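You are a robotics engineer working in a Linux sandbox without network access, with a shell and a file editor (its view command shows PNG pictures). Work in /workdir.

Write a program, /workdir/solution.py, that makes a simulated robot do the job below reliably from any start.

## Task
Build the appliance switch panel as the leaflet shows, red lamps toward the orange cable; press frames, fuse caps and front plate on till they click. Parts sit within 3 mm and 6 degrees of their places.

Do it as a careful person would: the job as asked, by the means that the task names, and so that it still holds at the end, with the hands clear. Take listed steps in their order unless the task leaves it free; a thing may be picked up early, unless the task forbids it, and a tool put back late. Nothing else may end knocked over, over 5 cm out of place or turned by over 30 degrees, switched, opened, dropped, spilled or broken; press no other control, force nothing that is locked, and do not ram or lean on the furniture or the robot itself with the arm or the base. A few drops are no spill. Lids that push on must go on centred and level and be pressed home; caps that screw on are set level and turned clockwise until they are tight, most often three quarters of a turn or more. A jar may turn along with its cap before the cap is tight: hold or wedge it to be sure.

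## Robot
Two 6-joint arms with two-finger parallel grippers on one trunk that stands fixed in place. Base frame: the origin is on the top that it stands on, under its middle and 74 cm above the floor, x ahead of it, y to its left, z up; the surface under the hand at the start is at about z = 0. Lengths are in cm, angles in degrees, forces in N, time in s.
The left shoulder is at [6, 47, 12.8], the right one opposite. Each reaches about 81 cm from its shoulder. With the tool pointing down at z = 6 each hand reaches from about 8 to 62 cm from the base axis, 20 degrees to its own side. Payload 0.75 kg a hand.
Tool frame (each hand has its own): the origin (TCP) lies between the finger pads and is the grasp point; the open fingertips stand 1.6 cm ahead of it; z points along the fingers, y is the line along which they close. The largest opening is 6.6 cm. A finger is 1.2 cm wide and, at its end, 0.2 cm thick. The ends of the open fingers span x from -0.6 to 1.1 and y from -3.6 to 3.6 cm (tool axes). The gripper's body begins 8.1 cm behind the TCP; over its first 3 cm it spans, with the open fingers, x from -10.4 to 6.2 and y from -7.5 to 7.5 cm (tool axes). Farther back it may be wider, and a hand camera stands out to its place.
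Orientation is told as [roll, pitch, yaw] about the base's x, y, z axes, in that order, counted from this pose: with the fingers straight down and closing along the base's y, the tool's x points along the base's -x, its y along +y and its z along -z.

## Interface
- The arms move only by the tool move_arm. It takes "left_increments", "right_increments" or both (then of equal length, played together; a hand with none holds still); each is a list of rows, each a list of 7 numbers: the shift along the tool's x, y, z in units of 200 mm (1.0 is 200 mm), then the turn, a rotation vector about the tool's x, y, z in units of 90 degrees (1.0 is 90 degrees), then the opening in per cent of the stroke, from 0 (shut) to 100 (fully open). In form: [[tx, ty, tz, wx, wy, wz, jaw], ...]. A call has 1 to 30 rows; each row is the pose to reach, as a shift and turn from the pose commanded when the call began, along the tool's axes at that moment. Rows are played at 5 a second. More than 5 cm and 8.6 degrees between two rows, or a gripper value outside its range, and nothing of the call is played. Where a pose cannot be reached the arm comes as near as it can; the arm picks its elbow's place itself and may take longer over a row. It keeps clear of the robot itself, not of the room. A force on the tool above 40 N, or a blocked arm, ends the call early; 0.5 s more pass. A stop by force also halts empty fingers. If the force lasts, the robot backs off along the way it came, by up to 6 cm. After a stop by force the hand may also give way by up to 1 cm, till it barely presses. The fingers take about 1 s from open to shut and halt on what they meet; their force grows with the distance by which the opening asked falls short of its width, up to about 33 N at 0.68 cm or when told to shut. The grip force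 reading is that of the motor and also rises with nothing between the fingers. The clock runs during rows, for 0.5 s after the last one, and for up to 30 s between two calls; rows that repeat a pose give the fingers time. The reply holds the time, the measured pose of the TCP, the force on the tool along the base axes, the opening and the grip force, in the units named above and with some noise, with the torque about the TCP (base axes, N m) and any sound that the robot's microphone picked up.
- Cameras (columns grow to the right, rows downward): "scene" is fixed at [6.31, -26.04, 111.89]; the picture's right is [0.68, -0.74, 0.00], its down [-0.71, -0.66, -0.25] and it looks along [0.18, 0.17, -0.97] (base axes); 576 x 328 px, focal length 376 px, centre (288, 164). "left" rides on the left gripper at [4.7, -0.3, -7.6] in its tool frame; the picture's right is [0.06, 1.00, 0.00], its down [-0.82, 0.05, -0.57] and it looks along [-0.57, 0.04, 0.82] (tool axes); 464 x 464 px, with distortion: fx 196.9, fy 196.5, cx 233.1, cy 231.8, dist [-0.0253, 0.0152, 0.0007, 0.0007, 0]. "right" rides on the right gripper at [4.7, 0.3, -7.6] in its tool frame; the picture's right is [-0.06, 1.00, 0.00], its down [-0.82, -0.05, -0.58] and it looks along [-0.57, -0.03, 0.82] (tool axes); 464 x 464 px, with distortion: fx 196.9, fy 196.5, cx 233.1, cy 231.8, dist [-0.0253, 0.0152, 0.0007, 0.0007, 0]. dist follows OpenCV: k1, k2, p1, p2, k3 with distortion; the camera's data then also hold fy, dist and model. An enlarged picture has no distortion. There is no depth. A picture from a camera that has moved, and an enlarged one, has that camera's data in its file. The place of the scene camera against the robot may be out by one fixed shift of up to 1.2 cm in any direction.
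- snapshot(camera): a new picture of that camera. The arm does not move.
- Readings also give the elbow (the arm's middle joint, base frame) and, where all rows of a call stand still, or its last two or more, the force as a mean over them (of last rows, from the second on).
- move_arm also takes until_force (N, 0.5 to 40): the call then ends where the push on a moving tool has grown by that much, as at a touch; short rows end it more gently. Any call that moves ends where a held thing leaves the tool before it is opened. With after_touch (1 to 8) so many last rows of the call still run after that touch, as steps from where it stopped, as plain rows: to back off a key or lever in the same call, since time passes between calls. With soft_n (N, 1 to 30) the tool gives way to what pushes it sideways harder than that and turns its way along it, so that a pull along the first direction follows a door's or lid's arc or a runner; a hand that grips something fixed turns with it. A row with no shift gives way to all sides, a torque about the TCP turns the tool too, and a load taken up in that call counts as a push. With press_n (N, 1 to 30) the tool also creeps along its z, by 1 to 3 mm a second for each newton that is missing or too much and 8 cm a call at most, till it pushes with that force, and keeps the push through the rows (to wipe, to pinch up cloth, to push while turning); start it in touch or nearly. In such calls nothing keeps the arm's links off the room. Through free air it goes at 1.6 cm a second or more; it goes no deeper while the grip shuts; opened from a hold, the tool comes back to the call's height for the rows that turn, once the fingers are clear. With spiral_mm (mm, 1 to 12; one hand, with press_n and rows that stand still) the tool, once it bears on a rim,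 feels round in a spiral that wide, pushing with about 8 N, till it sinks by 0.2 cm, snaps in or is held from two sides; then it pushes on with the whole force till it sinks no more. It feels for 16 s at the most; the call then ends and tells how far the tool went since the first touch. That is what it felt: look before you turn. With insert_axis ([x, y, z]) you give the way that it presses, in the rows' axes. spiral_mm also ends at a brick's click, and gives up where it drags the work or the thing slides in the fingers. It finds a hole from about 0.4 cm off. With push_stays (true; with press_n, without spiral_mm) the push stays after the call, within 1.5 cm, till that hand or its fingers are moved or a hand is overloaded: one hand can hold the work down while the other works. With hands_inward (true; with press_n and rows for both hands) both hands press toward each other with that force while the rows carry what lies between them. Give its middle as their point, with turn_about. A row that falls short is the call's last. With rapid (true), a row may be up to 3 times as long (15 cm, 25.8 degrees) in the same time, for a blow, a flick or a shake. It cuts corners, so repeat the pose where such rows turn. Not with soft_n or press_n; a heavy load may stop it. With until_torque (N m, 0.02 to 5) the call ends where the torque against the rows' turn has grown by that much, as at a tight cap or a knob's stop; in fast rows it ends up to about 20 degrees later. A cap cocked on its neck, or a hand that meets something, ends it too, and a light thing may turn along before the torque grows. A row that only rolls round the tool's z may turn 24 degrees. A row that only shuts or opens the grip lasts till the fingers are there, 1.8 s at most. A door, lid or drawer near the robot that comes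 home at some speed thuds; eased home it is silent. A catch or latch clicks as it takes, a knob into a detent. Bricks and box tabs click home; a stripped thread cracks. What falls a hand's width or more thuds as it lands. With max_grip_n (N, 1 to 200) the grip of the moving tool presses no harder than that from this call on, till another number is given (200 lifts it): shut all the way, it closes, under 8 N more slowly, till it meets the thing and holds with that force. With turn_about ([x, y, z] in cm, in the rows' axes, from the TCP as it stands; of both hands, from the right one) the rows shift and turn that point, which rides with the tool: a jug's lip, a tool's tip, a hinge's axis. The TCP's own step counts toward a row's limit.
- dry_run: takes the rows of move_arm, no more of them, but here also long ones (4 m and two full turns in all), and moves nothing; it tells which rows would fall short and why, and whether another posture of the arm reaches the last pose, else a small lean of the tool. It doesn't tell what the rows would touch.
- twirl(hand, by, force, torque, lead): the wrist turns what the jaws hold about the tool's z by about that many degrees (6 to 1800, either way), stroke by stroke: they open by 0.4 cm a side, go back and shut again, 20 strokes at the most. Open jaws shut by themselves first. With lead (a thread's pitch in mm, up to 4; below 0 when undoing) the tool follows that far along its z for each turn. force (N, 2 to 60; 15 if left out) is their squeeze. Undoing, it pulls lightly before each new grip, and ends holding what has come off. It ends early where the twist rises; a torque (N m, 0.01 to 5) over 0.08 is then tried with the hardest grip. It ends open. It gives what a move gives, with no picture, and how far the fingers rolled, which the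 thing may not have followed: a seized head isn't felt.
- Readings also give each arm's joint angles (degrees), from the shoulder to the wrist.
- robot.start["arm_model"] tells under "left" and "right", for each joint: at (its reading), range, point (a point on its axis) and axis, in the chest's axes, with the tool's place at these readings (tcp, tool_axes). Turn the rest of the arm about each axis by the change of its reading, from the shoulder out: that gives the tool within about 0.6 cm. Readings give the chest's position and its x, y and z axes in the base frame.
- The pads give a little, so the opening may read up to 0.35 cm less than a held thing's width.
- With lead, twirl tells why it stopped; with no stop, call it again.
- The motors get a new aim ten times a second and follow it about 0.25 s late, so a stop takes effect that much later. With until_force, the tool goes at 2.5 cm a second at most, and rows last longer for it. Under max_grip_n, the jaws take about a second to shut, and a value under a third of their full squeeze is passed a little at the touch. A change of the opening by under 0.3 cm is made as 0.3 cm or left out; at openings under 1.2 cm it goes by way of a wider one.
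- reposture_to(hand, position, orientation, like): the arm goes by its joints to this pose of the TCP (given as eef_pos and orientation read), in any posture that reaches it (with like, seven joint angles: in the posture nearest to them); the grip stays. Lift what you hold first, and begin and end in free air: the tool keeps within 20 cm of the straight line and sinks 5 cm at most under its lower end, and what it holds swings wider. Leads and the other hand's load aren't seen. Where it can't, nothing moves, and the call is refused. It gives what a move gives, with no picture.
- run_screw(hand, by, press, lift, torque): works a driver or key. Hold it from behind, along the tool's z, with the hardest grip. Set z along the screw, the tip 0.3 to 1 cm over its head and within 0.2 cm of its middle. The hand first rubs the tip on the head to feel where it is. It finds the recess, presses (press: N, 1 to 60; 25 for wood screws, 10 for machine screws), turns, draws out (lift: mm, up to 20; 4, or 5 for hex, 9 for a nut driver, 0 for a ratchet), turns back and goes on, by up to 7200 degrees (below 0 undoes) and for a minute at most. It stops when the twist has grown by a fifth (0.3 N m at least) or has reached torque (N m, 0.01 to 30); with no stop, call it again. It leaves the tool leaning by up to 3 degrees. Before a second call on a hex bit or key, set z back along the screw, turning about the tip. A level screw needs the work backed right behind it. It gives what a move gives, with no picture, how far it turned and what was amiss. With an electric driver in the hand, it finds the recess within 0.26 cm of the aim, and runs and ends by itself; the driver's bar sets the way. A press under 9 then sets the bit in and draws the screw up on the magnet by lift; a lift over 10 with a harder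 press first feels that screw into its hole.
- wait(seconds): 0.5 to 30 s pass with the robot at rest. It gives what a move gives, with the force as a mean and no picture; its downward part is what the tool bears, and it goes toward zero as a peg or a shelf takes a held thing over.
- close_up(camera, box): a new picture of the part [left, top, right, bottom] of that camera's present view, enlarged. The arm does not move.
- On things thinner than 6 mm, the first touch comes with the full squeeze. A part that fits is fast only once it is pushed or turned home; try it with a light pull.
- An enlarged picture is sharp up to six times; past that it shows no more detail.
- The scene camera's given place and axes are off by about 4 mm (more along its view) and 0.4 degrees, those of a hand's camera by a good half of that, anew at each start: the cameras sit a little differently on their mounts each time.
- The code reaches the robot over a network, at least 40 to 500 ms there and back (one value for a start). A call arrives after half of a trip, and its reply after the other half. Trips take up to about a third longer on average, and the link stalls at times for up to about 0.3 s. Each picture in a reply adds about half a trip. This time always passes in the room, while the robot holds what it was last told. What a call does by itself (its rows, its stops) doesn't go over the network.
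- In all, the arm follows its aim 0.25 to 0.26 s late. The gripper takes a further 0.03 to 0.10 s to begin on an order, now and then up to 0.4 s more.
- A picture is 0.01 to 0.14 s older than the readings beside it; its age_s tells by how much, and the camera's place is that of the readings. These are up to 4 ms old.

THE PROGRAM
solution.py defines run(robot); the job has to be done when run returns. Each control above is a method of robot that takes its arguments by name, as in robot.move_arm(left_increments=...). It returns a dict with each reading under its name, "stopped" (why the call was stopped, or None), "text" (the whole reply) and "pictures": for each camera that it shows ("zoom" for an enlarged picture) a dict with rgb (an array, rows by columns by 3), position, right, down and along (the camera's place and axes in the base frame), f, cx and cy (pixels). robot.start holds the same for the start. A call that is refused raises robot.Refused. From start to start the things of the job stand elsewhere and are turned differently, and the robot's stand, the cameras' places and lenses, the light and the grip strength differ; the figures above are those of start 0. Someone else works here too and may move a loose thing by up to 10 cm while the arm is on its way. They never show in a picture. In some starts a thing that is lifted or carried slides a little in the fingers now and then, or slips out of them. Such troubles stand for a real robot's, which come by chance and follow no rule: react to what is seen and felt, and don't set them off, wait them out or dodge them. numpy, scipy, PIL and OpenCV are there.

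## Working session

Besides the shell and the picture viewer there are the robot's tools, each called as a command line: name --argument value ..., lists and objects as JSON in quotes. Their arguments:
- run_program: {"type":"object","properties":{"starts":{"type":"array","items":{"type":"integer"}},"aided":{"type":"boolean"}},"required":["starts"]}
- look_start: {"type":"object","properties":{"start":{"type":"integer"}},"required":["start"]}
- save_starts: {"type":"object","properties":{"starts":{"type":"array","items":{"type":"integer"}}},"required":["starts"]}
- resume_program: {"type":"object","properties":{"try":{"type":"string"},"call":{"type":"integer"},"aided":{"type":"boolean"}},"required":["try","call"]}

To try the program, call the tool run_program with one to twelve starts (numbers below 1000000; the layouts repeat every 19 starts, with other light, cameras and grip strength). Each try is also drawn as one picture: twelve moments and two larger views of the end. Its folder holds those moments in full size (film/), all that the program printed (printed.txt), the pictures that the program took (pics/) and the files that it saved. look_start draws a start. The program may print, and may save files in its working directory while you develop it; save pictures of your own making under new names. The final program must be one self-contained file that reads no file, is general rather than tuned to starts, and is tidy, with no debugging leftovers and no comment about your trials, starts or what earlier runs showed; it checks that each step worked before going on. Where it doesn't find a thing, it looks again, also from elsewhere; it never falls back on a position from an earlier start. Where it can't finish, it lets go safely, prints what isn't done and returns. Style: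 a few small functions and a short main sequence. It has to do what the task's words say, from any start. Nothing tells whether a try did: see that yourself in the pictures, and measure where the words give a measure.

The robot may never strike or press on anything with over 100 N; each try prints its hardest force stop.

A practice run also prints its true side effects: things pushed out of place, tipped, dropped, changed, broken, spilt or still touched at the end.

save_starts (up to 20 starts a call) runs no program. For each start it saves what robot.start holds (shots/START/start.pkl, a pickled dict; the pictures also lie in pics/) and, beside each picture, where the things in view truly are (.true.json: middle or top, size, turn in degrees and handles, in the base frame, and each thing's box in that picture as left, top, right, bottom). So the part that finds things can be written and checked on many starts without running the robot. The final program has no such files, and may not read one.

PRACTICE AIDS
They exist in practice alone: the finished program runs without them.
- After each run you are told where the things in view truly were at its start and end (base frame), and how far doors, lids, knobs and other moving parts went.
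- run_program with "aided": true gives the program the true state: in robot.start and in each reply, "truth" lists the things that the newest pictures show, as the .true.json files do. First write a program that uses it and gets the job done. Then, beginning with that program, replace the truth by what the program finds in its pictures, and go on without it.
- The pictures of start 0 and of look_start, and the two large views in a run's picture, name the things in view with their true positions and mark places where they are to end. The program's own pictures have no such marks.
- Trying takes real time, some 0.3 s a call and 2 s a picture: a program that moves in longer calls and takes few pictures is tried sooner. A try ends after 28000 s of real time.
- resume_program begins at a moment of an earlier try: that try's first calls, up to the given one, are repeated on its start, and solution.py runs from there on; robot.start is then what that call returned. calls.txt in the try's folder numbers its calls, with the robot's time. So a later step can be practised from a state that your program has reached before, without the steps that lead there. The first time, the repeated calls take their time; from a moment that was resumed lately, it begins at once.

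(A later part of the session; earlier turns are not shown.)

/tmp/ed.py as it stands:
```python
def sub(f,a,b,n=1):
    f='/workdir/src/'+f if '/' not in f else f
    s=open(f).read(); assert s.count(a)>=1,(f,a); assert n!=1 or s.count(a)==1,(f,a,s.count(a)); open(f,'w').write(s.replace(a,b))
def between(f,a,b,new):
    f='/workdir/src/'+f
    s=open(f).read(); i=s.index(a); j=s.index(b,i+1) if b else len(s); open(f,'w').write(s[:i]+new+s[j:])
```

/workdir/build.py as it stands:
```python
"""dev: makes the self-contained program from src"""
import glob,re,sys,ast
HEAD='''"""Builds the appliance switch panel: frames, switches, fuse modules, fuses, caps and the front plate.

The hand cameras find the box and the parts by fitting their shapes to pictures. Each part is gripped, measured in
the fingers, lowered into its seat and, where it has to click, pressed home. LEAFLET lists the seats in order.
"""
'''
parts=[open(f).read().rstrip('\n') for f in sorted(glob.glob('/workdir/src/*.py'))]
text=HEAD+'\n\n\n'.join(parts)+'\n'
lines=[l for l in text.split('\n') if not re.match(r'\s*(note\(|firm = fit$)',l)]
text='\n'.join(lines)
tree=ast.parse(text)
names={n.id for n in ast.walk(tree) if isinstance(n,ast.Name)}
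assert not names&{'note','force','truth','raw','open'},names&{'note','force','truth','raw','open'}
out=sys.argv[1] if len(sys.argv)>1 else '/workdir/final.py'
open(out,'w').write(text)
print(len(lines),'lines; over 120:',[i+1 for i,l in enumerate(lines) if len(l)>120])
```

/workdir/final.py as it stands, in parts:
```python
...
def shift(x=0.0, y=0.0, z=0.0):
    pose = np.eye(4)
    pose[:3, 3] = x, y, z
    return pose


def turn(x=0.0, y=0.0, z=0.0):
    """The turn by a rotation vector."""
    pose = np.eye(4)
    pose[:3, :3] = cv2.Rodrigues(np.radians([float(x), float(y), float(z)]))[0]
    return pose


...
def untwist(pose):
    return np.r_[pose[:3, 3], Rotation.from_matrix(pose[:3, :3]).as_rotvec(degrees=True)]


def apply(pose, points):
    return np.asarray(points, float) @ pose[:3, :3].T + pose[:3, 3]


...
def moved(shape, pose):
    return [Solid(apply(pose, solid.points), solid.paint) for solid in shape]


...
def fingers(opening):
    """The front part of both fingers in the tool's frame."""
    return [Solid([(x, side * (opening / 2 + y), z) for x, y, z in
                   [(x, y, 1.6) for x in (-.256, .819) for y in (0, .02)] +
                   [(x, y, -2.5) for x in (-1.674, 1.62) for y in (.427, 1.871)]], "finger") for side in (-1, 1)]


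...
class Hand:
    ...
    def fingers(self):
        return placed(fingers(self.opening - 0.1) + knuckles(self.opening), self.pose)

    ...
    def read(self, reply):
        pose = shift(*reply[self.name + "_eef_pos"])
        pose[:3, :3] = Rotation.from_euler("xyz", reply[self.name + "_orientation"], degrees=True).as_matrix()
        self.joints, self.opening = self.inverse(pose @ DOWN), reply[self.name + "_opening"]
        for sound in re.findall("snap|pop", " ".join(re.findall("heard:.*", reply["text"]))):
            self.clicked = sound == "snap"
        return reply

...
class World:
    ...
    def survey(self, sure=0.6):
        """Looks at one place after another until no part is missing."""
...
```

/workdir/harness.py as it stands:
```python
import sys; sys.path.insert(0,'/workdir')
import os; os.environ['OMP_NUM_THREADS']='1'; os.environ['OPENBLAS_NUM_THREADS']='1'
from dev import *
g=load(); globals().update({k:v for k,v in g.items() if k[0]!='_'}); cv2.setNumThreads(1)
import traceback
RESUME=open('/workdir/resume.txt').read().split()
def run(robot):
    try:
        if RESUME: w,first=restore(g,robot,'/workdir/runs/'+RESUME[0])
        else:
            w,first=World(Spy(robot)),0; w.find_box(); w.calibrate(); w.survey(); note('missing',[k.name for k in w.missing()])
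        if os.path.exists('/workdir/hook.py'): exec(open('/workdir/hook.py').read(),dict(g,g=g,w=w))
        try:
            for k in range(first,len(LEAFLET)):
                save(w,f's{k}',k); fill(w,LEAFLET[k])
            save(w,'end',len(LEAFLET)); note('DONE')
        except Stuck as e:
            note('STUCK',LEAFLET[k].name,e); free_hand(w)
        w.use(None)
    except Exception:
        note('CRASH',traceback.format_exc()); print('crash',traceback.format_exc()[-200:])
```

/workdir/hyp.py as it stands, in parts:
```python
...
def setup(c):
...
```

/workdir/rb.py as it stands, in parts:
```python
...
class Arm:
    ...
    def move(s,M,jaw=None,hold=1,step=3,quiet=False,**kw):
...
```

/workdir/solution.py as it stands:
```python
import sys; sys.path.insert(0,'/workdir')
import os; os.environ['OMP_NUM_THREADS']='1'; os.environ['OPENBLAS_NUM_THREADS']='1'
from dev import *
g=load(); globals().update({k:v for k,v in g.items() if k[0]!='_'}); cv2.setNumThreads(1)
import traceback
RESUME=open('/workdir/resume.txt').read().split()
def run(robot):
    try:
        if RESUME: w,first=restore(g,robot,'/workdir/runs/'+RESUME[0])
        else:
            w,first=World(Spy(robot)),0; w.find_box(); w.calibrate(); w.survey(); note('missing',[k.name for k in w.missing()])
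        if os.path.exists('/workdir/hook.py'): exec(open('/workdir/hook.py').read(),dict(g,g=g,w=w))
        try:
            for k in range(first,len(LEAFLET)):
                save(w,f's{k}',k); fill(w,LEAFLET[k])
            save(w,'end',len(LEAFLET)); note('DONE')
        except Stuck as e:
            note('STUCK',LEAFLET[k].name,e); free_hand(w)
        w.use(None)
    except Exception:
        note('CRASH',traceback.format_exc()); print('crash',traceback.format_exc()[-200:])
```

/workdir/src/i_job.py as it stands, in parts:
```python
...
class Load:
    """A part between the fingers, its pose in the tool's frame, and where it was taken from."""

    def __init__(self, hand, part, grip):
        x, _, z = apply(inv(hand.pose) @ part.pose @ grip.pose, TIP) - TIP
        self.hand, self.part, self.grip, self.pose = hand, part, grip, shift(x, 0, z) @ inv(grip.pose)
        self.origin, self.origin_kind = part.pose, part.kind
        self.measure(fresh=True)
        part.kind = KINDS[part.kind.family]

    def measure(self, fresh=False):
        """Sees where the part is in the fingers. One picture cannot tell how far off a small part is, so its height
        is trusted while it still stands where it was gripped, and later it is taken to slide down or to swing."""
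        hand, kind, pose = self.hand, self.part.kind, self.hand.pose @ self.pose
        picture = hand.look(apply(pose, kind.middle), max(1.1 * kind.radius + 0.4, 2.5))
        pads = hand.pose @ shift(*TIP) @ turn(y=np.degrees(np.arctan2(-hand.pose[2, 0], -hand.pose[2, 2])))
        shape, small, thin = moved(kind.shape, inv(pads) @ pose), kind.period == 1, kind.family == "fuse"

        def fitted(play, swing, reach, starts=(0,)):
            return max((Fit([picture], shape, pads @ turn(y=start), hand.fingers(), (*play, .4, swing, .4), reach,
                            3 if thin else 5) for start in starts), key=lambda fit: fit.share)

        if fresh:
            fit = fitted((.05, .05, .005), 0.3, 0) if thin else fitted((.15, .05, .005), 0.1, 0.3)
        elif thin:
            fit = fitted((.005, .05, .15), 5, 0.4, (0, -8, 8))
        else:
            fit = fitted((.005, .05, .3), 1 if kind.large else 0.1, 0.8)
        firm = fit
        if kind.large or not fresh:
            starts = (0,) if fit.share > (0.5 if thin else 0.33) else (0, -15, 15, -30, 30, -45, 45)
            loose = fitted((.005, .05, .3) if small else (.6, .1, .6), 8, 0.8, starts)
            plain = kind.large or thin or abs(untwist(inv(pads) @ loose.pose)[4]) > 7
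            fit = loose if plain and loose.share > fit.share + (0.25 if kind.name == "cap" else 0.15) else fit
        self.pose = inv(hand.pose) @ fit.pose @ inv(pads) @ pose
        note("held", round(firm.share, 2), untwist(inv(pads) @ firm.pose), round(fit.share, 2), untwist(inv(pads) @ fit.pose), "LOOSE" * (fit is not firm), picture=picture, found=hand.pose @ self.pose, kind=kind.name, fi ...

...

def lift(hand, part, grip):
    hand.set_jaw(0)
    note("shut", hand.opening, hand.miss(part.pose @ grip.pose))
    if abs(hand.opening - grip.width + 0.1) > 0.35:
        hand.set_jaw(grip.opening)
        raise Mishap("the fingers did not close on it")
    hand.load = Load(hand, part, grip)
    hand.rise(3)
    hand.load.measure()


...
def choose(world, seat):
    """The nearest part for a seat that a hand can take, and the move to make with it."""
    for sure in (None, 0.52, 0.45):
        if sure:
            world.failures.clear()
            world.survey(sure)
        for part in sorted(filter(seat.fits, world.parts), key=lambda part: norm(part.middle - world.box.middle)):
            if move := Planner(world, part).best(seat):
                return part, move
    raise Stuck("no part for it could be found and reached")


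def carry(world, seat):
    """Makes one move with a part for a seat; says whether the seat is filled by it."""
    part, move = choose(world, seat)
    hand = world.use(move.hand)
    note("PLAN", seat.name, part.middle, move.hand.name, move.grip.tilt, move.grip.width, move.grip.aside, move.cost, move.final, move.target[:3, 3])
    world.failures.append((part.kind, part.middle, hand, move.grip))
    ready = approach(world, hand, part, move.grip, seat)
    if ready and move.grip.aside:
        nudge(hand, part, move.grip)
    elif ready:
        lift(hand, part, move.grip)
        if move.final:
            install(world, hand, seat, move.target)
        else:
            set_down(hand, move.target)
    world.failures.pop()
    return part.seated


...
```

```bash
cd /workdir && python3 - <<'EOF'
import glob,os,re
n=0
for run in sorted(glob.glob('runs/0*')):
    f=run+'/log.txt'
    if not os.path.exists(f): continue
    L=open(f).read().split('\n'); plan=None;k=0
    full=any(l.startswith('DONE') for l in L)
    n+=full
    for l in L:
        if l.startswith('PLAN'): plan=l[:40];k+=1
        if l.startswith('MISHAP') and ('slipped' in l or 'not where it was seen' in l or 'moved' in l): print(run[5:],k,plan,'|',l[7:50],'| done' if full else '')
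print(n)
EOF
```

```text
025_start1 17 PLAN cap at x -3, y 3.81 in the box [ 27 | it is not where it was seen 
025_start14 16 PLAN cap at x -3, y 3.81 in the box [28. | it is not where it was seen 
026_start12 4 PLAN green switch at x 3, y 1.27 in the  | it is not where it was seen 
026_start13 1 PLAN frame at x 3, y 0 in the box [36.62 | it slipped out of the fingers 
026_start13 7 PLAN yellow switch at x 3, y -3.81 in th | it slipped out of the fingers 
026_start15 5 PLAN black switch at x 3, y -1.27 in the | it is not where it was seen 
026_start18 5 PLAN black switch at x 3, y -1.27 in the | it is not where it was seen 
026_start2 4 PLAN black switch at x 3, y -1.27 in the | it is not where it was seen 
026_start3 20 PLAN plate at x 0, y 0 in the box [ 45.8 | it is not where it was seen 
026_start3 21 PLAN plate at x 0, y 0 in the box [ 45.8 | it is not where it was seen 
026_start3 22 PLAN plate at x 0, y 0 in the box [ 45.8 | it is not where it was seen 
026_start3 23 PLAN plate at x 0, y 0 in the box [ 45.8 | it is not where it was seen 
027_start27 17 PLAN cap at x -3, y 3.81 in the box [ 27 | it is not where it was seen | done
027_start30 7 PLAN yellow switch at x 3, y -3.81 in th | it is not where it was seen | done
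030_start46 11 PLAN fuse module at x -3, y -1.27 in the | it is not where it was seen | done
030_start48 8 PLAN yellow switch at x 3, y -3.81 in th | it is not where it was seen 
030_start48 10 PLAN yellow switch at x 3, y -3.81 in th | it has moved 
030_start48 12 PLAN yellow switch at x 3, y -3.81 in th | it is not where it was seen 
030_start48 13 PLAN yellow switch at x 3, y -3.81 in th | it is not where it was seen 
030_start48 14 PLAN yellow switch at x 3, y -3.81 in th | it is not where it was seen 
030_start48 15 PLAN yellow switch at x 3, y -3.81 in th | it is not where it was seen 
030_start48 16 PLAN yellow switch at x 3, y -3.81 in th | it is not where it was seen 
030_start48 17 PLAN yellow switch at x 3, y -3.81 in th | it is not where it was seen 
030_start48 18 PLAN yellow switch at x 3, y -3.81 in th | it is not where it was seen 
030_start50 22 PLAN plate at x 0, y 0 in the box [ 46.3 | it has moved | done
030_start50 23 PLAN plate at x 0, y 0 in the box [ 40.3 | it is not where it was seen | done
030_start51 21 PLAN plate at x 0, y 0 in the box [ 45.2 | it slipped out of the fingers 
030_start55 3 PLAN blue switch at x 3, y 3.81 in the b | it is not where it was seen | done
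030_start57 3 PLAN blue switch at x 3, y 3.81 in the b | it is not where it was seen | done
030_start58 4 PLAN green switch at x 3, y 1.27 in the  | it is not where it was seen | done
031_start48 3 PLAN yellow switch at x 3, y -3.81 in th | it is not where it was seen 
033_start59 9 PLAN fuse module at x -3, y 3.81 in the  | it is not where it was seen | done
033_start61 22 PLAN cap at x -3, y -1.27 in the box [ 2 | it is not where it was seen | done
033_start62 4 PLAN green switch at x 3, y 1.27 in the  | it is not where it was seen | done
033_start66 6 PLAN black switch at x 3, y -1.27 in the | it is not where it was seen | done
033_start67 7 PLAN yellow switch at x 3, y -3.81 in th | it is not where it was seen | done
043_start80 5 PLAN green switch at x 3, y 1.27 in the  | it is not where it was seen | done
043_start80 22 PLAN cap at x -3, y -1.27 in the box [ 2 | it is not where it was seen | done
043_start81 4 PLAN green switch at x 3, y 1.27 in the  | it is not where it was seen 
043_start85 8 PLAN fuse module at x -3, y 1.27 in the  | it is not where it was seen | done
043_start87 22 PLAN plate at x 0, y 0 in the box [ 44.9 | it slipped out of the fingers | done
043_start87 23 PLAN plate at x 0, y 0 in the box [ 44.1 | it has moved | done
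043_start88 12 PLAN fuse module at x -3, y -3.81 in the | it is not where it was seen | done
043_start89 11 PLAN fuse module at x -3, y -3.81 in the | it is not where it was seen | done
043_start90 4 PLAN green switch at x 3, y 1.27 in the  | it is not where it was seen | done
47
```

```bash
cd /workdir && ls runs | wc -l; ls runs | awk -F_ '{print $1}' | uniq -c | tr '\n' ' '; ls runs/034_start74; grep -il "leaves\|left the" runs/034_*/calls.txt | head; head -5 runs/034_start74/calls.txt
```

```text
158
      1 002       1 003       1 004       1 005       1 006       4 007       1 008       4 009       2 010       2 011       4 012       2 013      10 014       1 015       1 016      12 017       1 018       1 019       1 020       1 021       1 022       1 023       1 024       4 025      12 026      12 027       4 028      12 029      12 030       1 031       1 032      12 033      12 034       2 035       1 036       1 037       1 038       1 039       1 040       1 041       1 042      12 043 calls.txt
film
film.png
pics
printed.txt
solution.py
1 2.4 s move_arm
2 6.2 s move_arm
3 6.3 s close_up
4 10.7 s move_arm
5 14.5 s move_arm
```

```bash
cd /workdir && cp -r src old/src_043 && python3 - <<'EOF'
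exec(open('/tmp/ed.py').read())
f='src/i_job.py'
sub(f,'''    def __init__(self, hand, part, grip):
        x, _, z = apply(inv(hand.pose) @ part.pose @ grip.pose, TIP) - TIP
        self.hand, self.part, self.grip, self.pose = hand, part, grip, shift(x, 0, z) @ inv(grip.pose)
        self.origin, self.origin_kind = part.pose, part.kind
''','''    def __init__(self, world, hand, part, grip):
        x, _, z = apply(inv(hand.pose) @ part.pose @ grip.pose, TIP) - TIP
        self.hand, self.part, self.grip, self.pose = hand, part, grip, shift(x, 0, z) @ inv(grip.pose)
        self.world, self.origin, self.origin_kind = world, part.pose, part.kind
''')
sub(f,'''        shape, small, thin = moved(kind.shape, inv(pads) @ pose), kind.period == 1, kind.family == "fuse"

        def fitted(play, swing, reach, starts=(0,)):
            return max((Fit([picture], shape, pads @ turn(y=start), hand.fingers(), (*play, .4, swing, .4), reach,
                            3 if thin else 5) for start in starts), key=lambda fit: fit.share)

        if fresh:
            fit = fitted((.05, .05, .005), 0.3, 0) if thin else fitted((.15, .05, .005), 0.1, 0.3)
        elif thin:
            fit = fitted((.005, .05, .15), 5, 0.4, (0, -8, 8))
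        else:
            fit = fitted((.005, .05, .3), 1 if kind.large else 0.1, 0.8)
        firm = fit
        if kind.large or not fresh:
            starts = (0,) if fit.share > (0.5 if thin else 0.33) else (0, -15, 15, -30, 30, -45, 45)
            loose = fitted((.005, .05, .3) if small else (.6, .1, .6), 8, 0.8, starts)
''','''        shape, small, thin = moved(kind.shape, inv(pads) @ pose), kind.period == 1, kind.family == "fuse"
        others = hand.fingers() + (self.world.scene([self.part]) if kind.name in MODULES and not fresh else [])

        def fitted(play, swing, reaches, starts=(0,)):
            return max((Fit([picture], shape, pads @ turn(y=start), others, (*play, .4, swing, .4), reach,
                            3 if thin else 5) for start in starts for reach in reaches), key=lambda fit: fit.share)

        if fresh:
            fit = fitted((.05, .05, .005), 0.3, [0]) if thin else fitted((.15, .05, .005), 0.1, [0.3])
        elif thin:
            fit = fitted((.005, .05, .15), 5, [0.4], (0, -8, 8))
        else:
            fit = fitted((.005, .05, .3), 1 if kind.large else 0.1, [0, 0.8])
        firm = fit
        if kind.large or not fresh:
            starts = (0,) if fit.share > (0.5 if thin else 0.33) else (0, -15, 15, -30, 30, -45, 45)
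            loose = fitted((.005, .05, .3) if small else (.6, .1, .6), 8, [0.8], starts)
''')
sub(f,'def lift(hand, part, grip):','def lift(world, hand, part, grip):')
sub(f,'Load(hand, part, grip)','Load(world, hand, part, grip)')
sub(f,'lift(hand, part, move.grip)','lift(world, hand, part, move.grip)')
EOF
cat > hyp5.py <<'EOF'
"""dev: stay vs slide for frames, plates, caps"""
from hyp import *
import multiprocessing as mp
def allcases(pats):
    out=[]
    for run in sorted(sum((glob.glob('runs/'+p) for p in pats),[])):
        if not os.path.exists(run+'/log.txt'): continue
        L=open(run+'/log.txt').read().split('\n'); first=None
        for i,l in enumerate(L):
            if l.startswith('PLAN'): mod=l.split()[1] in ('frame','cap','plate'); first=None
            if l.startswith('held') and mod:
                n=int(l.split('#')[1])
                if first is None: first=n; continue
                out.append((run,n,first,None,False))
    return out
def one(c):
    pic,kind,pads,start,before,found,fing,scene=setup(c)
    shape=moved(kind.shape,inv(pads)@before)
    F=[Fit([pic],shape,pads,fing,(.005,.05,.3,.4,1 if kind.large else .1,.4),r,5) for r in (0,.8)]
    return c,kind.name,[(f.share,untwist(inv(pads)@f.pose)) for f in F]
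if __name__=='__main__':
    C=allcases(['033_*','043_*']); print(len(C))
    with mp.Pool(2) as p:
        for c,k,F in p.map(one,C,8):
            if abs(F[0][1][2]-F[1][1][2])>.08: print(c[0][5:],c[1],k,*[f"{s:.2f} {v[[1,2,4]]}" for s,v in F])
EOF
time python3 hyp5.py
```

```text
461
033_start61 241 plate 0.83 [-0.01  0.14  3.21] 0.77 [0.01 0.04 1.97]
043_start87 65 frame 0.50 [0.   0.16 1.7 ] 0.73 [-0.    0.26 -3.29]
043_start90 38 frame 0.39 [ 0.02  0.5  -1.73] 0.65 [ 0.01  0.68 -0.01]
real	0m24.139s
user	0m42.635s
sys	0m2.276s
```

```bash
cd /workdir && python3 - <<'EOF'
exec(open('/tmp/ed.py').read())
f='src/i_job.py'
sub(f,'''            world.failures.clear()
            world.survey(sure)
''','''            world.failures.clear()
            world.survey(sure)
            for part in world.parts:
                part.colour = None
''')
EOF
python3 build.py; cmp harness.py solution.py; cat sm.sh
```

```text
1477 lines; over 120: []
for r in runs/$1_*; do echo "== ${r#runs/} $(grep -c '^PLAN' $r/log.txt) plans"; awk '/^PLAN/{p=$0} /^(MISHAP|STUCK|CRASH|DONE|click False|miss )|LOOSE|AWAY|heard: (pop|thud)|stopped.*force/{print substr(p,6,34) " | " substr($0,1,150)} /^missing \[.+\]/' $r/log.txt | sed 's/  */ /g'; done
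```

run_program --starts '[92,93,94,95,96,97,98,99,100,101,102,103]'

```text
start 92: the program ran to its end; ended at 1408 s after 712 calls; force stops 0; side effects: none; picture: runs/044_start92/film.png
truly, at the start (base frame, cm): fridge switch module middle [15.4, -6.9, 1.2], turned 29.0 degrees; fuse module middle [45.8, -21.8, 3.3], turned 80.0 degrees; hood switch module middle [16.9, 34.3, 1.9], turned 78.0 degrees; fuse module middle [39.8, -21.4, 3.3], turned 0.0 degrees; washer switch module middle [15.7, 9.9, 1.2], turned -35.0 degrees; fuse module middle [34.8, -28.5, 3.3], turned -2.0 degrees; hob switch module middle [17.7, 26.9, 2.4], turned -90.0 degrees; fuse module middle [31.1, -37.5, 3.3], turned -158.0 degrees; grid frame middle [45.5, 22.0, 2.3], turned -90.0 degrees; grid frame middle [36.7, 22.0, 2.3], turned -90.0 degrees; fuse cap middle [27.7, -14.0, 2.1], turned -90.0 degrees; fuse cap middle [27.7, -19.2, 2.1], turned -90.0 degrees; fuse cap middle [27.7, -24.4, 2.1], turned -90.0 degrees; fuse cap middle [28.4, -28.0, 2.1], turned 42.0 degrees; front plate middle [45.5, -32.5, 3.9], turned -90.0 degrees; switch box middle [34.5, 1.0, 4.3], turned -90.0 degrees
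truly, at the end (base frame, cm): fridge switch module middle [36.6, 5.0, 6.9], turned -91.0 degrees; fuse module middle [30.5, 2.5, 7.1], turned 89.0 degrees; hood switch module middle [36.5, 2.5, 6.9], turned -91.0 degrees; fuse module middle [30.6, 5.1, 7.1], turned -91.0 degrees; washer switch module middle [36.5, 0.0, 6.9], turned -91.0 degrees; fuse module middle [30.5, 0.0, 7.1], turned 90.0 degrees; hob switch module middle [36.5, -2.6, 6.9], turned -90.0 degrees; fuse module middle [30.5, -2.6, 7.1], turned -91.0 degrees; grid frame middle [30.6, 1.3, 6.9], turned -91.0 degrees; grid frame middle [36.6, 1.2, 6.9], turned 89.0 degrees; fuse cap middle [30.6, 5.1, 9.6], turned 16.0 degrees; fuse cap middle [30.5, 2.5, 9.6], turned 165.0 degrees; fuse cap middle [30.5, 0.0, 9.6], turned 159.0 degrees; fuse cap middle [30.5, -2.6, 9.6], turned -47.0 degrees; front plate middle [33.6, 1.2, 7.2], turned 89.0 degrees

start 93: the program ran to its end; ended at 1362 s after 747 calls; force stops 0; side effects: none; picture: runs/044_start93/film.png
truly, at the start (base frame, cm): fridge switch module middle [16.3, 11.7, 1.9], turned -144.0 degrees; fuse module middle [34.3, -24.0, 3.3], turned -86.0 degrees; cartridge fuse middle [23.0, -25.1, 2.5], turned -90.0 degrees; hood switch module middle [26.7, 28.0, 3.1], turned -35.0 degrees; fuse module middle [35.1, -33.8, 3.3], turned 11.0 degrees; cartridge fuse middle [23.0, -32.3, 2.5], turned -90.0 degrees; washer switch module middle [29.7, 14.0, 3.1], turned 11.0 degrees; fuse module middle [33.5, -48.7, 3.3], turned -87.0 degrees; cartridge fuse middle [23.0, -28.7, 2.5], turned -90.0 degrees; hob switch module middle [15.9, -2.8, 1.2], turned -55.0 degrees; fuse module middle [32.6, -42.3, 3.3], turned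 44.0 degrees; cartridge fuse middle [23.0, -35.9, 2.5], turned -90.0 degrees; grid frame middle [45.5, 12.0, 2.3], turned -90.0 degrees; grid frame middle [36.7, 12.0, 2.3], turned -90.0 degrees; fuse cap middle [27.7, -24.0, 2.1], turned -90.0 degrees; fuse cap middle [27.7, -29.2, 2.1], turned -90.0 degrees
truly, at the end (base frame, cm): fridge switch module middle [36.6, -5.5, 6.9], turned -90.0 degrees; fuse module middle [30.6, -5.5, 7.1], turned -90.0 degrees; cartridge fuse middle [30.5, -5.5, 8.8], turned 120.0 degrees; hood switch module middle [36.6, -8.0, 6.9], turned -90.0 degrees; fuse module middle [30.5, -8.1, 7.1], turned 90.0 degrees; washer switch module middle [36.5, -10.5, 6.9], turned -90.0 degrees; fuse module middle [30.6, -13.2, 7.1], turned -90.0 degrees; hob switch module middle [36.6, -13.1, 6.9], turned -90.0 degrees; fuse module middle [30.6, -10.6, 7.1], turned 90.0 degrees; grid frame middle [30.6, -9.3, 6.9], turned -90.0 degrees; grid frame middle [36.6, -9.3, 6.9], turned -90.0 degrees; fuse cap middle [30.6, -5.5, 9.6], turned 111.0 degrees; fuse cap middle [30.5, -8.1, 9.6], turned -87.0 degrees; fuse cap middle [30.6, -10.6, 9.6], turned -121.0 degrees; fuse cap middle [30.6, -13.2, 9.6], turned 1.0 degrees; front plate middle [33.6, -9.3, 7.2], turned 90.0 degrees

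start 94: the program ran to its end; ended at 1244 s after 726 calls; force stops 0; side effects: none; picture: runs/044_start94/film.png
truly, at the start (base frame, cm): fridge switch module middle [15.0, -0.3, 1.9], turned -164.0 degrees; fuse module middle [36.4, -24.6, 3.3], turned -118.0 degrees; cartridge fuse middle [23.0, -25.1, 2.5], turned -90.0 degrees; hood switch module middle [30.0, 30.0, 3.1], turned -11.0 degrees; fuse module middle [33.9, -29.6, 3.3], turned -89.0 degrees; washer switch module middle [21.7, 6.8, 3.1], turned 74.0 degrees; fuse module middle [34.3, -35.2, 3.3], turned -92.0 degrees; cartridge fuse middle [23.0, -28.7, 2.5], turned -90.0 degrees; hob switch module middle [14.6, 25.7, 1.2], turned 17.0 degrees; fuse module middle [31.4, -44.7, 3.3], turned -31.0 degrees; cartridge fuse middle [23.0, -35.9, 2.5], turned -90.0 degrees; grid frame middle [45.5, 12.0, 2.3], turned -90.0 degrees; grid frame middle [36.7, 12.0, 2.3], turned -90.0 degrees; fuse cap middle [27.7, -24.0, 2.1], turned -90.0 degrees; fuse cap middle [27.7, -29.2, 2.1], turned -90.0 degrees; fuse cap middle [27.7, -34.4, 2.1], turned -90.0 degrees
truly, at the end (base frame, cm): fridge switch module middle [36.5, -5.0, 6.9], turned -90.0 degrees; fuse module middle [30.5, -5.1, 7.1], turned -90.0 degrees; hood switch module middle [36.5, -7.6, 6.9], turned -90.0 degrees; fuse module middle [30.4, -7.6, 7.1], turned -90.0 degrees; washer switch module middle [36.5, -10.2, 6.9], turned -90.0 degrees; fuse module middle [30.5, -10.2, 7.1], turned -89.0 degrees; hob switch module middle [36.5, -12.7, 6.9], turned -90.0 degrees; fuse module middle [30.5, -12.7, 7.1], turned 90.0 degrees; grid frame middle [30.5, -8.9, 6.9], turned -90.0 degrees; fuse cap middle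 [30.5, -5.1, 9.6], turned 26.0 degrees; fuse cap middle [30.4, -7.6, 9.6], turned 118.0 degrees; fuse cap middle [30.5, -10.2, 9.6], turned 46.0 degrees; fuse cap middle [30.5, -12.7, 9.6], turned -144.0 degrees; front plate middle [33.5, -8.9, 7.2], turned 90.0 degrees; switch box middle [34.5, -8.9, 4.3], turned -90.0 degrees; switch kit board middle [35.5, -9.0, 2.1], turned -90.0 degrees

start 95: the program ran to its end; ended at 1094 s after 769 calls; force stops 0; side effects: none; picture: runs/044_start95/film.png
truly, at the start (base frame, cm): fridge switch module middle [24.0, 22.5, 3.1], turned -33.0 degrees; fuse module middle [34.3, -24.0, 3.3], turned -86.0 degrees; cartridge fuse middle [23.0, -25.1, 2.5], turned -90.0 degrees; hood switch module middle [28.0, 5.9, 3.1], turned -122.0 degrees; fuse module middle [31.2, -49.8, 3.3], turned -121.0 degrees; cartridge fuse middle [23.0, -32.3, 2.5], turned -90.0 degrees; washer switch module middle [14.9, -5.2, 1.9], turned 76.0 degrees; fuse module middle [34.5, -29.1, 3.3], turned -72.0 degrees; cartridge fuse middle [23.0, -28.7, 2.5], turned -90.0 degrees; hob switch module middle [21.6, 33.1, 3.1], turned 55.0 degrees; fuse module middle [47.5, -32.2, 3.3], turned 90.0 degrees; cartridge fuse middle [23.0, -35.9, 2.5], turned -90.0 degrees; grid frame middle [45.5, 12.0, 2.3], turned -90.0 degrees; grid frame middle [36.7, 12.0, 2.3], turned -90.0 degrees; fuse cap middle [27.7, -24.0, 2.1], turned -90.0 degrees; fuse cap middle [27.7, -29.2, 2.1], turned -90.0 degrees
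truly, at the end (base frame, cm): fridge switch module middle [36.4, -5.1, 6.9], turned -89.0 degrees; fuse module middle [30.4, -5.1, 7.1], turned -90.0 degrees; hood switch module middle [36.4, -7.6, 6.9], turned -90.0 degrees; fuse module middle [30.5, -12.7, 7.1], turned -90.0 degrees; washer switch module middle [36.4, -10.2, 6.9], turned -89.0 degrees; fuse module middle [30.4, -7.7, 7.1], turned -90.0 degrees; hob switch module middle [36.5, -12.7, 6.9], turned -90.0 degrees; fuse module middle [30.5, -10.2, 7.1], turned 90.0 degrees; grid frame middle [30.5, -9.0, 6.9], turned -90.0 degrees; grid frame middle [36.5, -8.9, 6.9], turned -90.0 degrees; fuse cap middle [30.4, -5.1, 9.6], turned 150.0 degrees; fuse cap middle [30.4, -7.7, 9.6], turned -133.0 degrees; fuse cap middle [30.5, -10.2, 9.6], turned 151.0 degrees; fuse cap middle [30.5, -12.7, 9.6], turned -179.0 degrees; front plate middle [33.5, -8.9, 7.2], turned 90.0 degrees; switch box middle [34.5, -8.9, 4.3], turned -90.0 degrees

start 96: the program ran to its end; ended at 1003 s after 703 calls; force stops 0; side effects: none; picture: runs/044_start96/film.png
truly, at the start (base frame, cm): fridge switch module middle [14.1, -5.8, 1.9], turned 131.0 degrees; fuse module middle [34.3, -14.0, 3.3], turned -86.0 degrees; cartridge fuse middle [23.0, -15.1, 2.5], turned -90.0 degrees; hood switch module middle [24.8, 28.1, 3.1], turned -105.0 degrees; fuse module middle [33.6, -25.5, 3.3], turned -49.0 degrees; cartridge fuse middle [23.0, -22.3, 2.5], turned -90.0 degrees; washer switch module middle [22.9, 17.2, 3.1], turned -27.0 degrees; fuse module middle [44.0, -22.5, 3.3], turned 93.0 degrees; cartridge fuse middle [23.0, -18.7, 2.5], turned -90.0 degrees; hob switch module middle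 [29.4, 41.9, 3.1], turned 30.0 degrees; fuse module middle [33.5, -36.6, 3.3], turned -65.0 degrees; cartridge fuse middle [23.0, -25.9, 2.5], turned -90.0 degrees; grid frame middle [45.5, 22.0, 2.3], turned -90.0 degrees; grid frame middle [36.7, 22.0, 2.3], turned -90.0 degrees; fuse cap middle [27.7, -14.0, 2.1], turned -90.0 degrees; fuse cap middle [27.7, -19.2, 2.1], turned -90.0 degrees
truly, at the end (base frame, cm): fridge switch module middle [36.6, 4.8, 6.9], turned -91.0 degrees; fuse module middle [30.6, 5.0, 7.1], turned 90.0 degrees; cartridge fuse middle [30.7, 5.0, 8.8], turned 22.0 degrees; hood switch module middle [36.6, 2.3, 6.9], turned -91.0 degrees; fuse module middle [30.6, -0.2, 7.1], turned -90.0 degrees; cartridge fuse middle [30.6, 2.4, 8.8], turned 21.0 degrees; washer switch module middle [36.6, -0.1, 6.9], turned -91.0 degrees; fuse module middle [30.6, 2.4, 7.1], turned 89.0 degrees; cartridge fuse middle [30.6, -0.1, 8.8], turned 16.0 degrees; hob switch module middle [36.5, -2.7, 6.9], turned -90.0 degrees; fuse module middle [30.6, -2.7, 7.1], turned -90.0 degrees; cartridge fuse middle [30.6, -2.7, 8.8], turned 133.0 degrees; grid frame middle [30.6, 1.1, 6.9], turned -90.0 degrees; grid frame middle [36.6, 1.1, 6.9], turned 89.0 degrees; fuse cap middle [30.6, 5.0, 9.6], turned 164.0 degrees; fuse cap middle [30.6, 2.4, 9.6], turned 52.0 degrees

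start 97: the program ran to its end; ended at 1185 s after 752 calls; force stops 0; side effects: none; picture: runs/044_start97/film.png
truly, at the start (base frame, cm): fridge switch module middle [16.4, 15.3, 1.9], turned 75.0 degrees; fuse module middle [37.1, -22.0, 3.3], turned 102.0 degrees; cartridge fuse middle [23.0, -15.1, 2.5], turned -90.0 degrees; hood switch module middle [14.8, 33.7, 1.2], turned -147.0 degrees; fuse module middle [45.9, -21.7, 3.3], turned 72.0 degrees; cartridge fuse middle [23.0, -22.3, 2.5], turned -90.0 degrees; washer switch module middle [26.9, 36.7, 3.1], turned -77.0 degrees; fuse module middle [30.6, -39.3, 3.3], turned 77.0 degrees; cartridge fuse middle [23.0, -18.7, 2.5], turned -90.0 degrees; hob switch module middle [27.5, 22.8, 3.1], turned -77.0 degrees; fuse module middle [34.7, -32.3, 3.3], turned -171.0 degrees; cartridge fuse middle [23.0, -25.9, 2.5], turned -90.0 degrees; grid frame middle [45.5, 22.0, 2.3], turned -90.0 degrees; grid frame middle [36.7, 22.0, 2.3], turned -90.0 degrees; fuse cap middle [27.7, -14.0, 2.1], turned -90.0 degrees; fuse cap middle [27.7, -19.2, 2.1], turned -90.0 degrees
truly, at the end (base frame, cm): fridge switch module middle [36.7, 4.8, 6.9], turned -89.0 degrees; fuse module middle [30.7, 4.8, 7.1], turned -89.0 degrees; cartridge fuse middle [30.7, 4.8, 8.8], turned 12.0 degrees; hood switch module middle [36.7, 2.3, 6.9], turned -89.0 degrees; fuse module middle [30.6, 2.2, 7.1], turned -90.0 degrees; cartridge fuse middle [30.7, 2.2, 8.8], turned 7.0 degrees; washer switch module middle [36.7, -0.2, 6.9], turned -90.0 degrees; fuse module middle [30.7, -2.9, 7.1], turned -90.0 degrees; cartridge fuse middle [30.6, -0.3, 8.8], turned 65.0 degrees; hob switch module middle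 [36.7, -2.8, 6.9], turned -90.0 degrees; fuse module middle [30.6, -0.3, 7.1], turned -90.0 degrees; grid frame middle [30.7, 1.0, 6.9], turned -90.0 degrees; grid frame middle [36.7, 1.0, 6.9], turned 90.0 degrees; fuse cap middle [30.7, 4.8, 9.6], turned 167.0 degrees; fuse cap middle [30.6, 2.2, 9.6], turned 2.0 degrees; fuse cap middle [30.6, -0.3, 9.6], turned 47.0 degrees

start 98: the program ran to its end; ended at 1044 s after 701 calls; force stops 0; side effects: none; picture: runs/044_start98/film.png
truly, at the start (base frame, cm): fridge switch module middle [20.2, 12.9, 3.1], turned 158.0 degrees; fuse module middle [34.3, -14.0, 3.3], turned -86.0 degrees; cartridge fuse middle [23.0, -15.1, 2.5], turned -90.0 degrees; hood switch module middle [20.5, 28.4, 3.1], turned 91.0 degrees; fuse module middle [36.2, -19.6, 3.3], turned -113.0 degrees; cartridge fuse middle [23.0, -22.3, 2.5], turned -90.0 degrees; washer switch module middle [13.7, 6.0, 1.9], turned -71.0 degrees; fuse module middle [31.1, -40.3, 3.3], turned 50.0 degrees; cartridge fuse middle [23.0, -18.7, 2.5], turned -90.0 degrees; hob switch module middle [24.7, 19.0, 3.1], turned 82.0 degrees; fuse module middle [32.3, -30.2, 3.3], turned 15.0 degrees; cartridge fuse middle [23.0, -25.9, 2.5], turned -90.0 degrees; grid frame middle [45.5, 22.0, 2.3], turned -90.0 degrees; grid frame middle [36.7, 22.0, 2.3], turned -90.0 degrees; fuse cap middle [27.7, -14.0, 2.1], turned -90.0 degrees; fuse cap middle [27.7, -19.2, 2.1], turned -90.0 degrees
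truly, at the end (base frame, cm): fridge switch module middle [36.5, 4.9, 6.9], turned -90.0 degrees; fuse module middle [30.5, 4.9, 7.1], turned -90.0 degrees; hood switch module middle [36.6, 2.4, 6.9], turned -90.0 degrees; fuse module middle [30.5, 2.4, 7.1], turned 90.0 degrees; washer switch module middle [36.5, -0.1, 6.9], turned -90.0 degrees; fuse module middle [30.5, -2.6, 7.1], turned 90.0 degrees; hob switch module middle [36.5, -2.7, 6.9], turned -90.0 degrees; fuse module middle [30.5, -0.1, 7.1], turned 89.0 degrees; grid frame middle [30.5, 1.1, 6.9], turned -90.0 degrees; grid frame middle [36.5, 1.1, 6.9], turned 90.0 degrees; fuse cap middle [30.5, 4.9, 9.6], turned 167.0 degrees; fuse cap middle [30.5, 2.4, 9.6], turned 33.0 degrees; fuse cap middle [30.5, -0.1, 9.6], turned 46.0 degrees; fuse cap middle [30.5, -2.6, 9.6], turned 45.0 degrees; front plate middle [33.5, 1.1, 7.2], turned -90.0 degrees

start 99: the program ran to its end; ended at 1142 s after 750 calls; force stops 0; side effects: none; picture: runs/044_start99/film.png
truly, at the start (base frame, cm): fridge switch module middle [17.2, 25.3, 2.4], turned -63.0 degrees; fuse module middle [34.3, -9.0, 3.3], turned -86.0 degrees; cartridge fuse middle [23.0, -10.1, 2.5], turned -90.0 degrees; hood switch module middle [15.5, 11.8, 1.2], turned -156.0 degrees; fuse module middle [35.7, -14.8, 3.3], turned -116.0 degrees; cartridge fuse middle [23.0, -17.3, 2.5], turned -90.0 degrees; washer switch module middle [16.3, -6.5, 1.9], turned -62.0 degrees; fuse module middle [32.2, -24.0, 3.3], turned 170.0 degrees; cartridge fuse middle [23.0, -13.7, 2.5], turned -90.0 degrees; hob switch module middle [20.1, 33.7, 3.1], turned -86.0 degrees; fuse module middle [32.5, -34.4, 3.3],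 turned 145.0 degrees; cartridge fuse middle [23.0, -20.9, 2.5], turned -90.0 degrees; grid frame middle [45.5, 27.0, 2.3], turned -90.0 degrees; grid frame middle [36.7, 27.0, 2.3], turned -90.0 degrees; fuse cap middle [27.7, -9.0, 2.1], turned -90.0 degrees; fuse cap middle [27.7, -14.2, 2.1], turned -90.0 degrees
truly, at the end (base frame, cm): fridge switch module middle [36.5, 9.9, 6.9], turned -90.0 degrees; fuse module middle [30.5, 9.8, 7.1], turned -90.0 degrees; cartridge fuse middle [30.5, 9.9, 8.8], turned -52.0 degrees; hood switch module middle [36.6, 7.4, 6.9], turned -90.0 degrees; fuse module middle [30.5, 7.4, 7.1], turned 90.0 degrees; washer switch module middle [36.6, 4.9, 6.9], turned -90.0 degrees; fuse module middle [30.5, 4.8, 7.1], turned 90.0 degrees; cartridge fuse middle [30.6, 4.7, 8.8], turned 172.0 degrees; hob switch module middle [36.6, 2.3, 6.9], turned -90.0 degrees; fuse module middle [30.6, 2.3, 7.1], turned 90.0 degrees; grid frame middle [30.6, 6.1, 6.9], turned -90.0 degrees; grid frame middle [36.6, 6.1, 6.9], turned 90.0 degrees; fuse cap middle [30.5, 9.8, 9.6], turned -44.0 degrees; fuse cap middle [30.5, 7.4, 9.6], turned 169.0 degrees; fuse cap middle [30.5, 4.8, 9.6], turned 165.0 degrees; fuse cap middle [30.6, 2.3, 9.6], turned 167.0 degrees

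start 100: the program ran to its end; ended at 1117 s after 719 calls; force stops 0; side effects: none; picture: runs/044_start100/film.png
truly, at the start (base frame, cm): fridge switch module middle [16.0, 13.1, 1.9], turned -25.0 degrees; fuse module middle [34.3, -9.0, 3.3], turned -86.0 degrees; cartridge fuse middle [23.0, -10.1, 2.5], turned -90.0 degrees; hood switch module middle [15.5, 25.3, 1.9], turned -58.0 degrees; fuse module middle [33.9, -14.6, 3.3], turned -89.0 degrees; cartridge fuse middle [23.0, -17.3, 2.5], turned -90.0 degrees; washer switch module middle [20.8, 16.6, 3.1], turned 178.0 degrees; fuse module middle [34.3, -20.2, 3.3], turned -92.0 degrees; cartridge fuse middle [23.0, -13.7, 2.5], turned -90.0 degrees; hob switch module middle [23.1, 31.4, 3.1], turned -1.0 degrees; fuse module middle [32.1, -29.7, 3.3], turned -2.0 degrees; cartridge fuse middle [23.0, -20.9, 2.5], turned -90.0 degrees; grid frame middle [45.5, 27.0, 2.3], turned -90.0 degrees; grid frame middle [36.7, 27.0, 2.3], turned -90.0 degrees; fuse cap middle [27.0, -7.3, 2.1], turned -127.0 degrees; fuse cap middle [27.7, -14.2, 2.1], turned -90.0 degrees
truly, at the end (base frame, cm): fridge switch module middle [36.6, 10.0, 6.9], turned -90.0 degrees; fuse module middle [30.6, 10.0, 7.1], turned -90.0 degrees; hood switch module middle [36.5, 7.5, 6.9], turned -90.0 degrees; fuse module middle [30.5, 7.5, 7.1], turned 90.0 degrees; washer switch module middle [36.5, 4.9, 6.9], turned -91.0 degrees; fuse module middle [30.5, 4.9, 7.1], turned 90.0 degrees; hob switch module middle [36.5, 2.4, 6.9], turned -90.0 degrees; fuse module middle [30.6, 2.4, 7.1], turned 90.0 degrees; grid frame middle [30.6, 6.2, 6.9], turned 90.0 degrees; grid frame middle [36.6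, 6.2, 6.9], turned -91.0 degrees; fuse cap middle [30.6, 10.0, 9.6], turned -162.0 degrees; fuse cap middle [30.5, 7.5, 9.6], turned 168.0 degrees; fuse cap middle [30.5, 4.9, 9.6], turned 7.0 degrees; fuse cap middle [30.6, 2.4, 9.6], turned 161.0 degrees; front plate middle [33.6, 6.2, 7.2], turned -90.0 degrees; switch box middle [34.6, 6.2, 4.3], turned -90.0 degrees

start 101: the program ran to its end; ended at 1177 s after 801 calls; force stops 0; side effects: none; picture: runs/044_start101/film.png
truly, at the start (base frame, cm): fridge switch module middle [15.0, 14.2, 1.9], turned 4.0 degrees; fuse module middle [34.3, -9.0, 3.3], turned -86.0 degrees; cartridge fuse middle [23.0, -10.1, 2.5], turned -90.0 degrees; hood switch module middle [26.8, 42.8, 3.1], turned -141.0 degrees; fuse module middle [33.9, -14.6, 3.3], turned -89.0 degrees; cartridge fuse middle [23.0, -17.3, 2.5], turned -90.0 degrees; washer switch module middle [17.4, 26.5, 2.4], turned 106.0 degrees; fuse module middle [34.3, -20.2, 3.3], turned -92.0 degrees; cartridge fuse middle [23.0, -13.7, 2.5], turned -90.0 degrees; hob switch module middle [15.7, 7.9, 1.2], turned 150.0 degrees; fuse module middle [33.5, -29.8, 3.3], turned 62.0 degrees; cartridge fuse middle [23.0, -20.9, 2.5], turned -90.0 degrees; grid frame middle [45.5, 27.0, 2.3], turned -90.0 degrees; grid frame middle [36.7, 27.0, 2.3], turned -90.0 degrees; fuse cap middle [27.7, -9.0, 2.1], turned -90.0 degrees; fuse cap middle [27.7, -14.2, 2.1], turned -90.0 degrees
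truly, at the end (base frame, cm): fridge switch module middle [36.3, 9.9, 6.9], turned -89.0 degrees; fuse module middle [30.4, 9.8, 7.1], turned -90.0 degrees; hood switch module middle [36.4, 7.3, 6.9], turned -90.0 degrees; fuse module middle [30.3, 7.2, 7.1], turned 90.0 degrees; washer switch module middle [36.4, 4.8, 6.9], turned -90.0 degrees; fuse module middle [30.4, 4.7, 7.1], turned 91.0 degrees; hob switch module middle [36.4, 2.2, 6.9], turned -90.0 degrees; fuse module middle [30.4, 2.1, 7.1], turned -90.0 degrees; grid frame middle [30.4, 6.0, 6.9], turned 90.0 degrees; grid frame middle [36.4, 6.0, 6.9], turned -90.0 degrees; fuse cap middle [30.4, 9.8, 9.6], turned -135.0 degrees; fuse cap middle [30.4, 4.7, 9.6], turned 17.0 degrees; fuse cap middle [30.3, 7.2, 9.6], turned 29.0 degrees; fuse cap middle [30.4, 2.1, 9.6], turned 48.0 degrees; front plate middle [33.4, 6.0, 7.2], turned 91.0 degrees; switch box middle [34.4, 6.0, 4.3], turned -89.0 degrees

start 102: the program ran to its end; ended at 1288 s after 943 calls; force stops 0; side effects: none; picture: runs/044_start102/film.png
truly, at the start (base frame, cm): fridge switch module middle [13.3, 6.5, 1.9], turned 13.0 degrees; fuse module middle [32.3, -35.7, 3.3], turned -103.0 degrees; cartridge fuse middle [23.0, -15.1, 2.5], turned -90.0 degrees; hood switch module middle [15.3, 20.1, 1.9], turned -98.0 degrees; fuse module middle [35.2, -15.5, 3.3], turned 142.0 degrees; cartridge fuse middle [23.0, -22.3, 2.5], turned -90.0 degrees; washer switch module middle [22.0, 17.9, 3.1], turned -65.0 degrees; fuse module middle [34.3, -25.2, 3.3], turned -92.0 degrees; cartridge fuse middle [23.0, -18.7, 2.5], turned -90.0 degrees; hob switch module middle [21.3, 28.8, 3.1], turned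 -122.0 degrees; fuse module middle [33.9, -30.8, 3.3], turned -95.0 degrees; cartridge fuse middle [23.0, -25.9, 2.5], turned -90.0 degrees; grid frame middle [45.5, 22.0, 2.3], turned -90.0 degrees; grid frame middle [36.7, 22.0, 2.3], turned -90.0 degrees; fuse cap middle [27.7, -14.0, 2.1], turned -90.0 degrees; fuse cap middle [27.7, -19.2, 2.1], turned -90.0 degrees
truly, at the end (base frame, cm): fridge switch module middle [36.6, 4.9, 6.9], turned -90.0 degrees; fuse module middle [30.7, -2.9, 7.1], turned 90.0 degrees; cartridge fuse middle [30.6, 4.9, 8.8], turned 16.0 degrees; hood switch module middle [36.6, 2.3, 6.9], turned -90.0 degrees; fuse module middle [30.6, 4.9, 7.1], turned 90.0 degrees; washer switch module middle [36.6, -0.3, 6.9], turned -90.0 degrees; fuse module middle [30.6, 2.3, 7.1], turned 90.0 degrees; hob switch module middle [36.6, -2.8, 6.9], turned -90.0 degrees; fuse module middle [30.6, -0.2, 7.1], turned 90.0 degrees; grid frame middle [30.6, 1.0, 6.9], turned -90.0 degrees; grid frame middle [36.6, 1.0, 6.9], turned 90.0 degrees; fuse cap middle [30.6, 4.9, 9.6], turned 165.0 degrees; fuse cap middle [30.6, 2.3, 9.6], turned 41.0 degrees; fuse cap middle [30.6, -0.2, 9.6], turned 48.0 degrees; fuse cap middle [33.3, -1.3, 8.3], turned -33.0 degrees; front plate middle [45.5, -32.5, 3.9], turned -90.0 degrees

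start 103: the program ran to its end; ended at 1277 s after 749 calls; force stops 0; side effects: none; picture: runs/044_start103/film.png
truly, at the start (base frame, cm): fridge switch module middle [26.6, 30.4, 3.1], turned -80.0 degrees; fuse module middle [33.5, -18.5, 3.3], turned -149.0 degrees; cartridge fuse middle [23.0, -15.1, 2.5], turned -90.0 degrees; hood switch module middle [19.9, 11.5, 3.1], turned -60.0 degrees; fuse module middle [31.2, -36.6, 3.3], turned 115.0 degrees; cartridge fuse middle [23.0, -22.3, 2.5], turned -90.0 degrees; washer switch module middle [16.5, 26.8, 1.2], turned 167.0 degrees; fuse module middle [34.3, -25.2, 3.3], turned -92.0 degrees; cartridge fuse middle [23.0, -18.7, 2.5], turned -90.0 degrees; hob switch module middle [19.7, 1.0, 3.1], turned 58.0 degrees; fuse module middle [33.9, -30.8, 3.3], turned -95.0 degrees; cartridge fuse middle [23.0, -25.9, 2.5], turned -90.0 degrees; grid frame middle [45.5, 22.0, 2.3], turned -90.0 degrees; grid frame middle [36.7, 22.0, 2.3], turned -90.0 degrees; fuse cap middle [27.7, -14.0, 2.1], turned -90.0 degrees; fuse cap middle [27.7, -19.2, 2.1], turned -90.0 degrees
truly, at the end (base frame, cm): fridge switch module middle [36.7, 4.9, 6.9], turned -90.0 degrees; fuse module middle [30.6, 4.9, 7.1], turned 90.0 degrees; hood switch module middle [36.7, 2.4, 6.9], turned -90.0 degrees; fuse module middle [30.6, -2.7, 7.1], turned 90.0 degrees; washer switch module middle [36.7, -0.1, 6.9], turned -90.0 degrees; fuse module middle [30.6, 2.4, 7.1], turned 90.0 degrees; hob switch module middle [36.7, -2.7, 6.9], turned -90.0 degrees; fuse module middle [30.6, -0.1, 7.1], turned -90.0 degrees; grid frame middle [30.7, 1.2, 6.9], turned -90.0 degrees; grid frame middle [36.7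, 1.1, 6.9], turned 89.0 degrees; fuse cap middle [30.6, 4.9, 9.6], turned 167.0 degrees; fuse cap middle [30.6, 2.4, 9.6], turned 165.0 degrees; fuse cap middle [30.6, -0.1, 9.6], turned -167.0 degrees; fuse cap middle [30.6, -2.7, 9.6], turned 45.0 degrees; front plate middle [33.7, 1.1, 7.2], turned -89.0 degrees
```

```bash
cd /workdir && sh sm.sh 044 | grep -v AWAY
```

```text
== 044_start100 21 plans
fuse module at x -3, y -3.81 in th | MISHAP it is not where it was seen
cap at x -3, y 3.81 in the box [26 | held 0.29 [-0. 0. -0. -0. 0. 0.] 0.66 [0. 0. 0.03 0.12 7.45 0.03] LOOSE #172
plate at x 0, y 0 in the box [ 45. | DONE
== 044_start101 21 plans
cap at x -3, y 1.27 in the box [ 2 | MISHAP it is not where it was seen
plate at x 0, y 0 in the box [ 45. | DONE
== 044_start102 20 plans
green switch at x 3, y 1.27 in the | MISHAP it is not where it was seen
cap at x -3, y -3.81 in the box [ | MISHAP it does not lie in its seat
cap at x -3, y -3.81 in the box [ | STUCK cap at x -3, y -3.81 in the box no part for it could be found and reached
== 044_start103 21 plans
cap at x -3, y -1.27 in the box [ | held 0.33 [0. 0. 0. 0.06 0. 0.01] 0.69 [-0.03 0.03 0.11 0.04 9.06 -0. ] LOOSE #198
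plate at x 0, y 0 in the box [ 46. | DONE
== 044_start92 21 plans
plate at x 0, y 0 in the box [ 45. | DONE
== 044_start93 24 plans
yellow switch at x 3, y -3.81 in t | MISHAP it slipped out of the fingers
plate at x 0, y 0 in the box [ 45. | DONE
== 044_start94 21 plans
plate at x 0, y 0 in the box [ 44. | DONE
== 044_start95 22 plans
green switch at x 3, y 1.27 in the | held 0.3 [-0. -0.02 0.02 0.07 0. -0.12] 0.58 [ 0.03 0.01 -0.15 -0.35 11.51 -0.21] LOOSE #74
yellow switch at x 3, y -3.81 in t | MISHAP it is not where it was seen
plate at x 0, y 0 in the box [ 45. | DONE
== 044_start96 20 plans
cap at x -3, y 3.81 in the box [ 2 | held 0.35 [ 0. 0.01 -0.03 -0.1 0. -0.02] 0.63 [ 0. -0. 0.01 -0.04 7.9 0.01] LOOSE #170
plate at x 0, y 0 in the box [ 45. | DONE
== 044_start97 21 plans
brown fuse at x -3, y -1.27 in the | held 0.38 [0. 0.01 0.17 0.42 7.65 0.11] 0.56 [ 0.06 0.01 0.21 -0.01 13.75 0.02] LOOSE #151
cap at x -3, y 1.27 in the box [ 2 | held 0.22 [-0. -0. -0. 0.05 0. 0. ] 0.49 [ 0. -0.01 -0.02 0.02 7.59 0.03] LOOSE #192
plate at x 0, y 0 in the box [ 45. | DONE
== 044_start98 20 plans
plate at x 0, y 0 in the box [ 45. | DONE
== 044_start99 22 plans
frame at x 3, y 0 in the box [37.6 | held 0.53 [ 0.05 -0.03 0. 0.11 0.07 -0.03] 0.71 [ 0.02 0. 0.1 -0.12 0.09 -0.02] LOOSE #34
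green switch at x 3, y 1.27 in the | MISHAP it is not where it was seen
plate at x 0, y 0 in the box [ 45. | DONE
```

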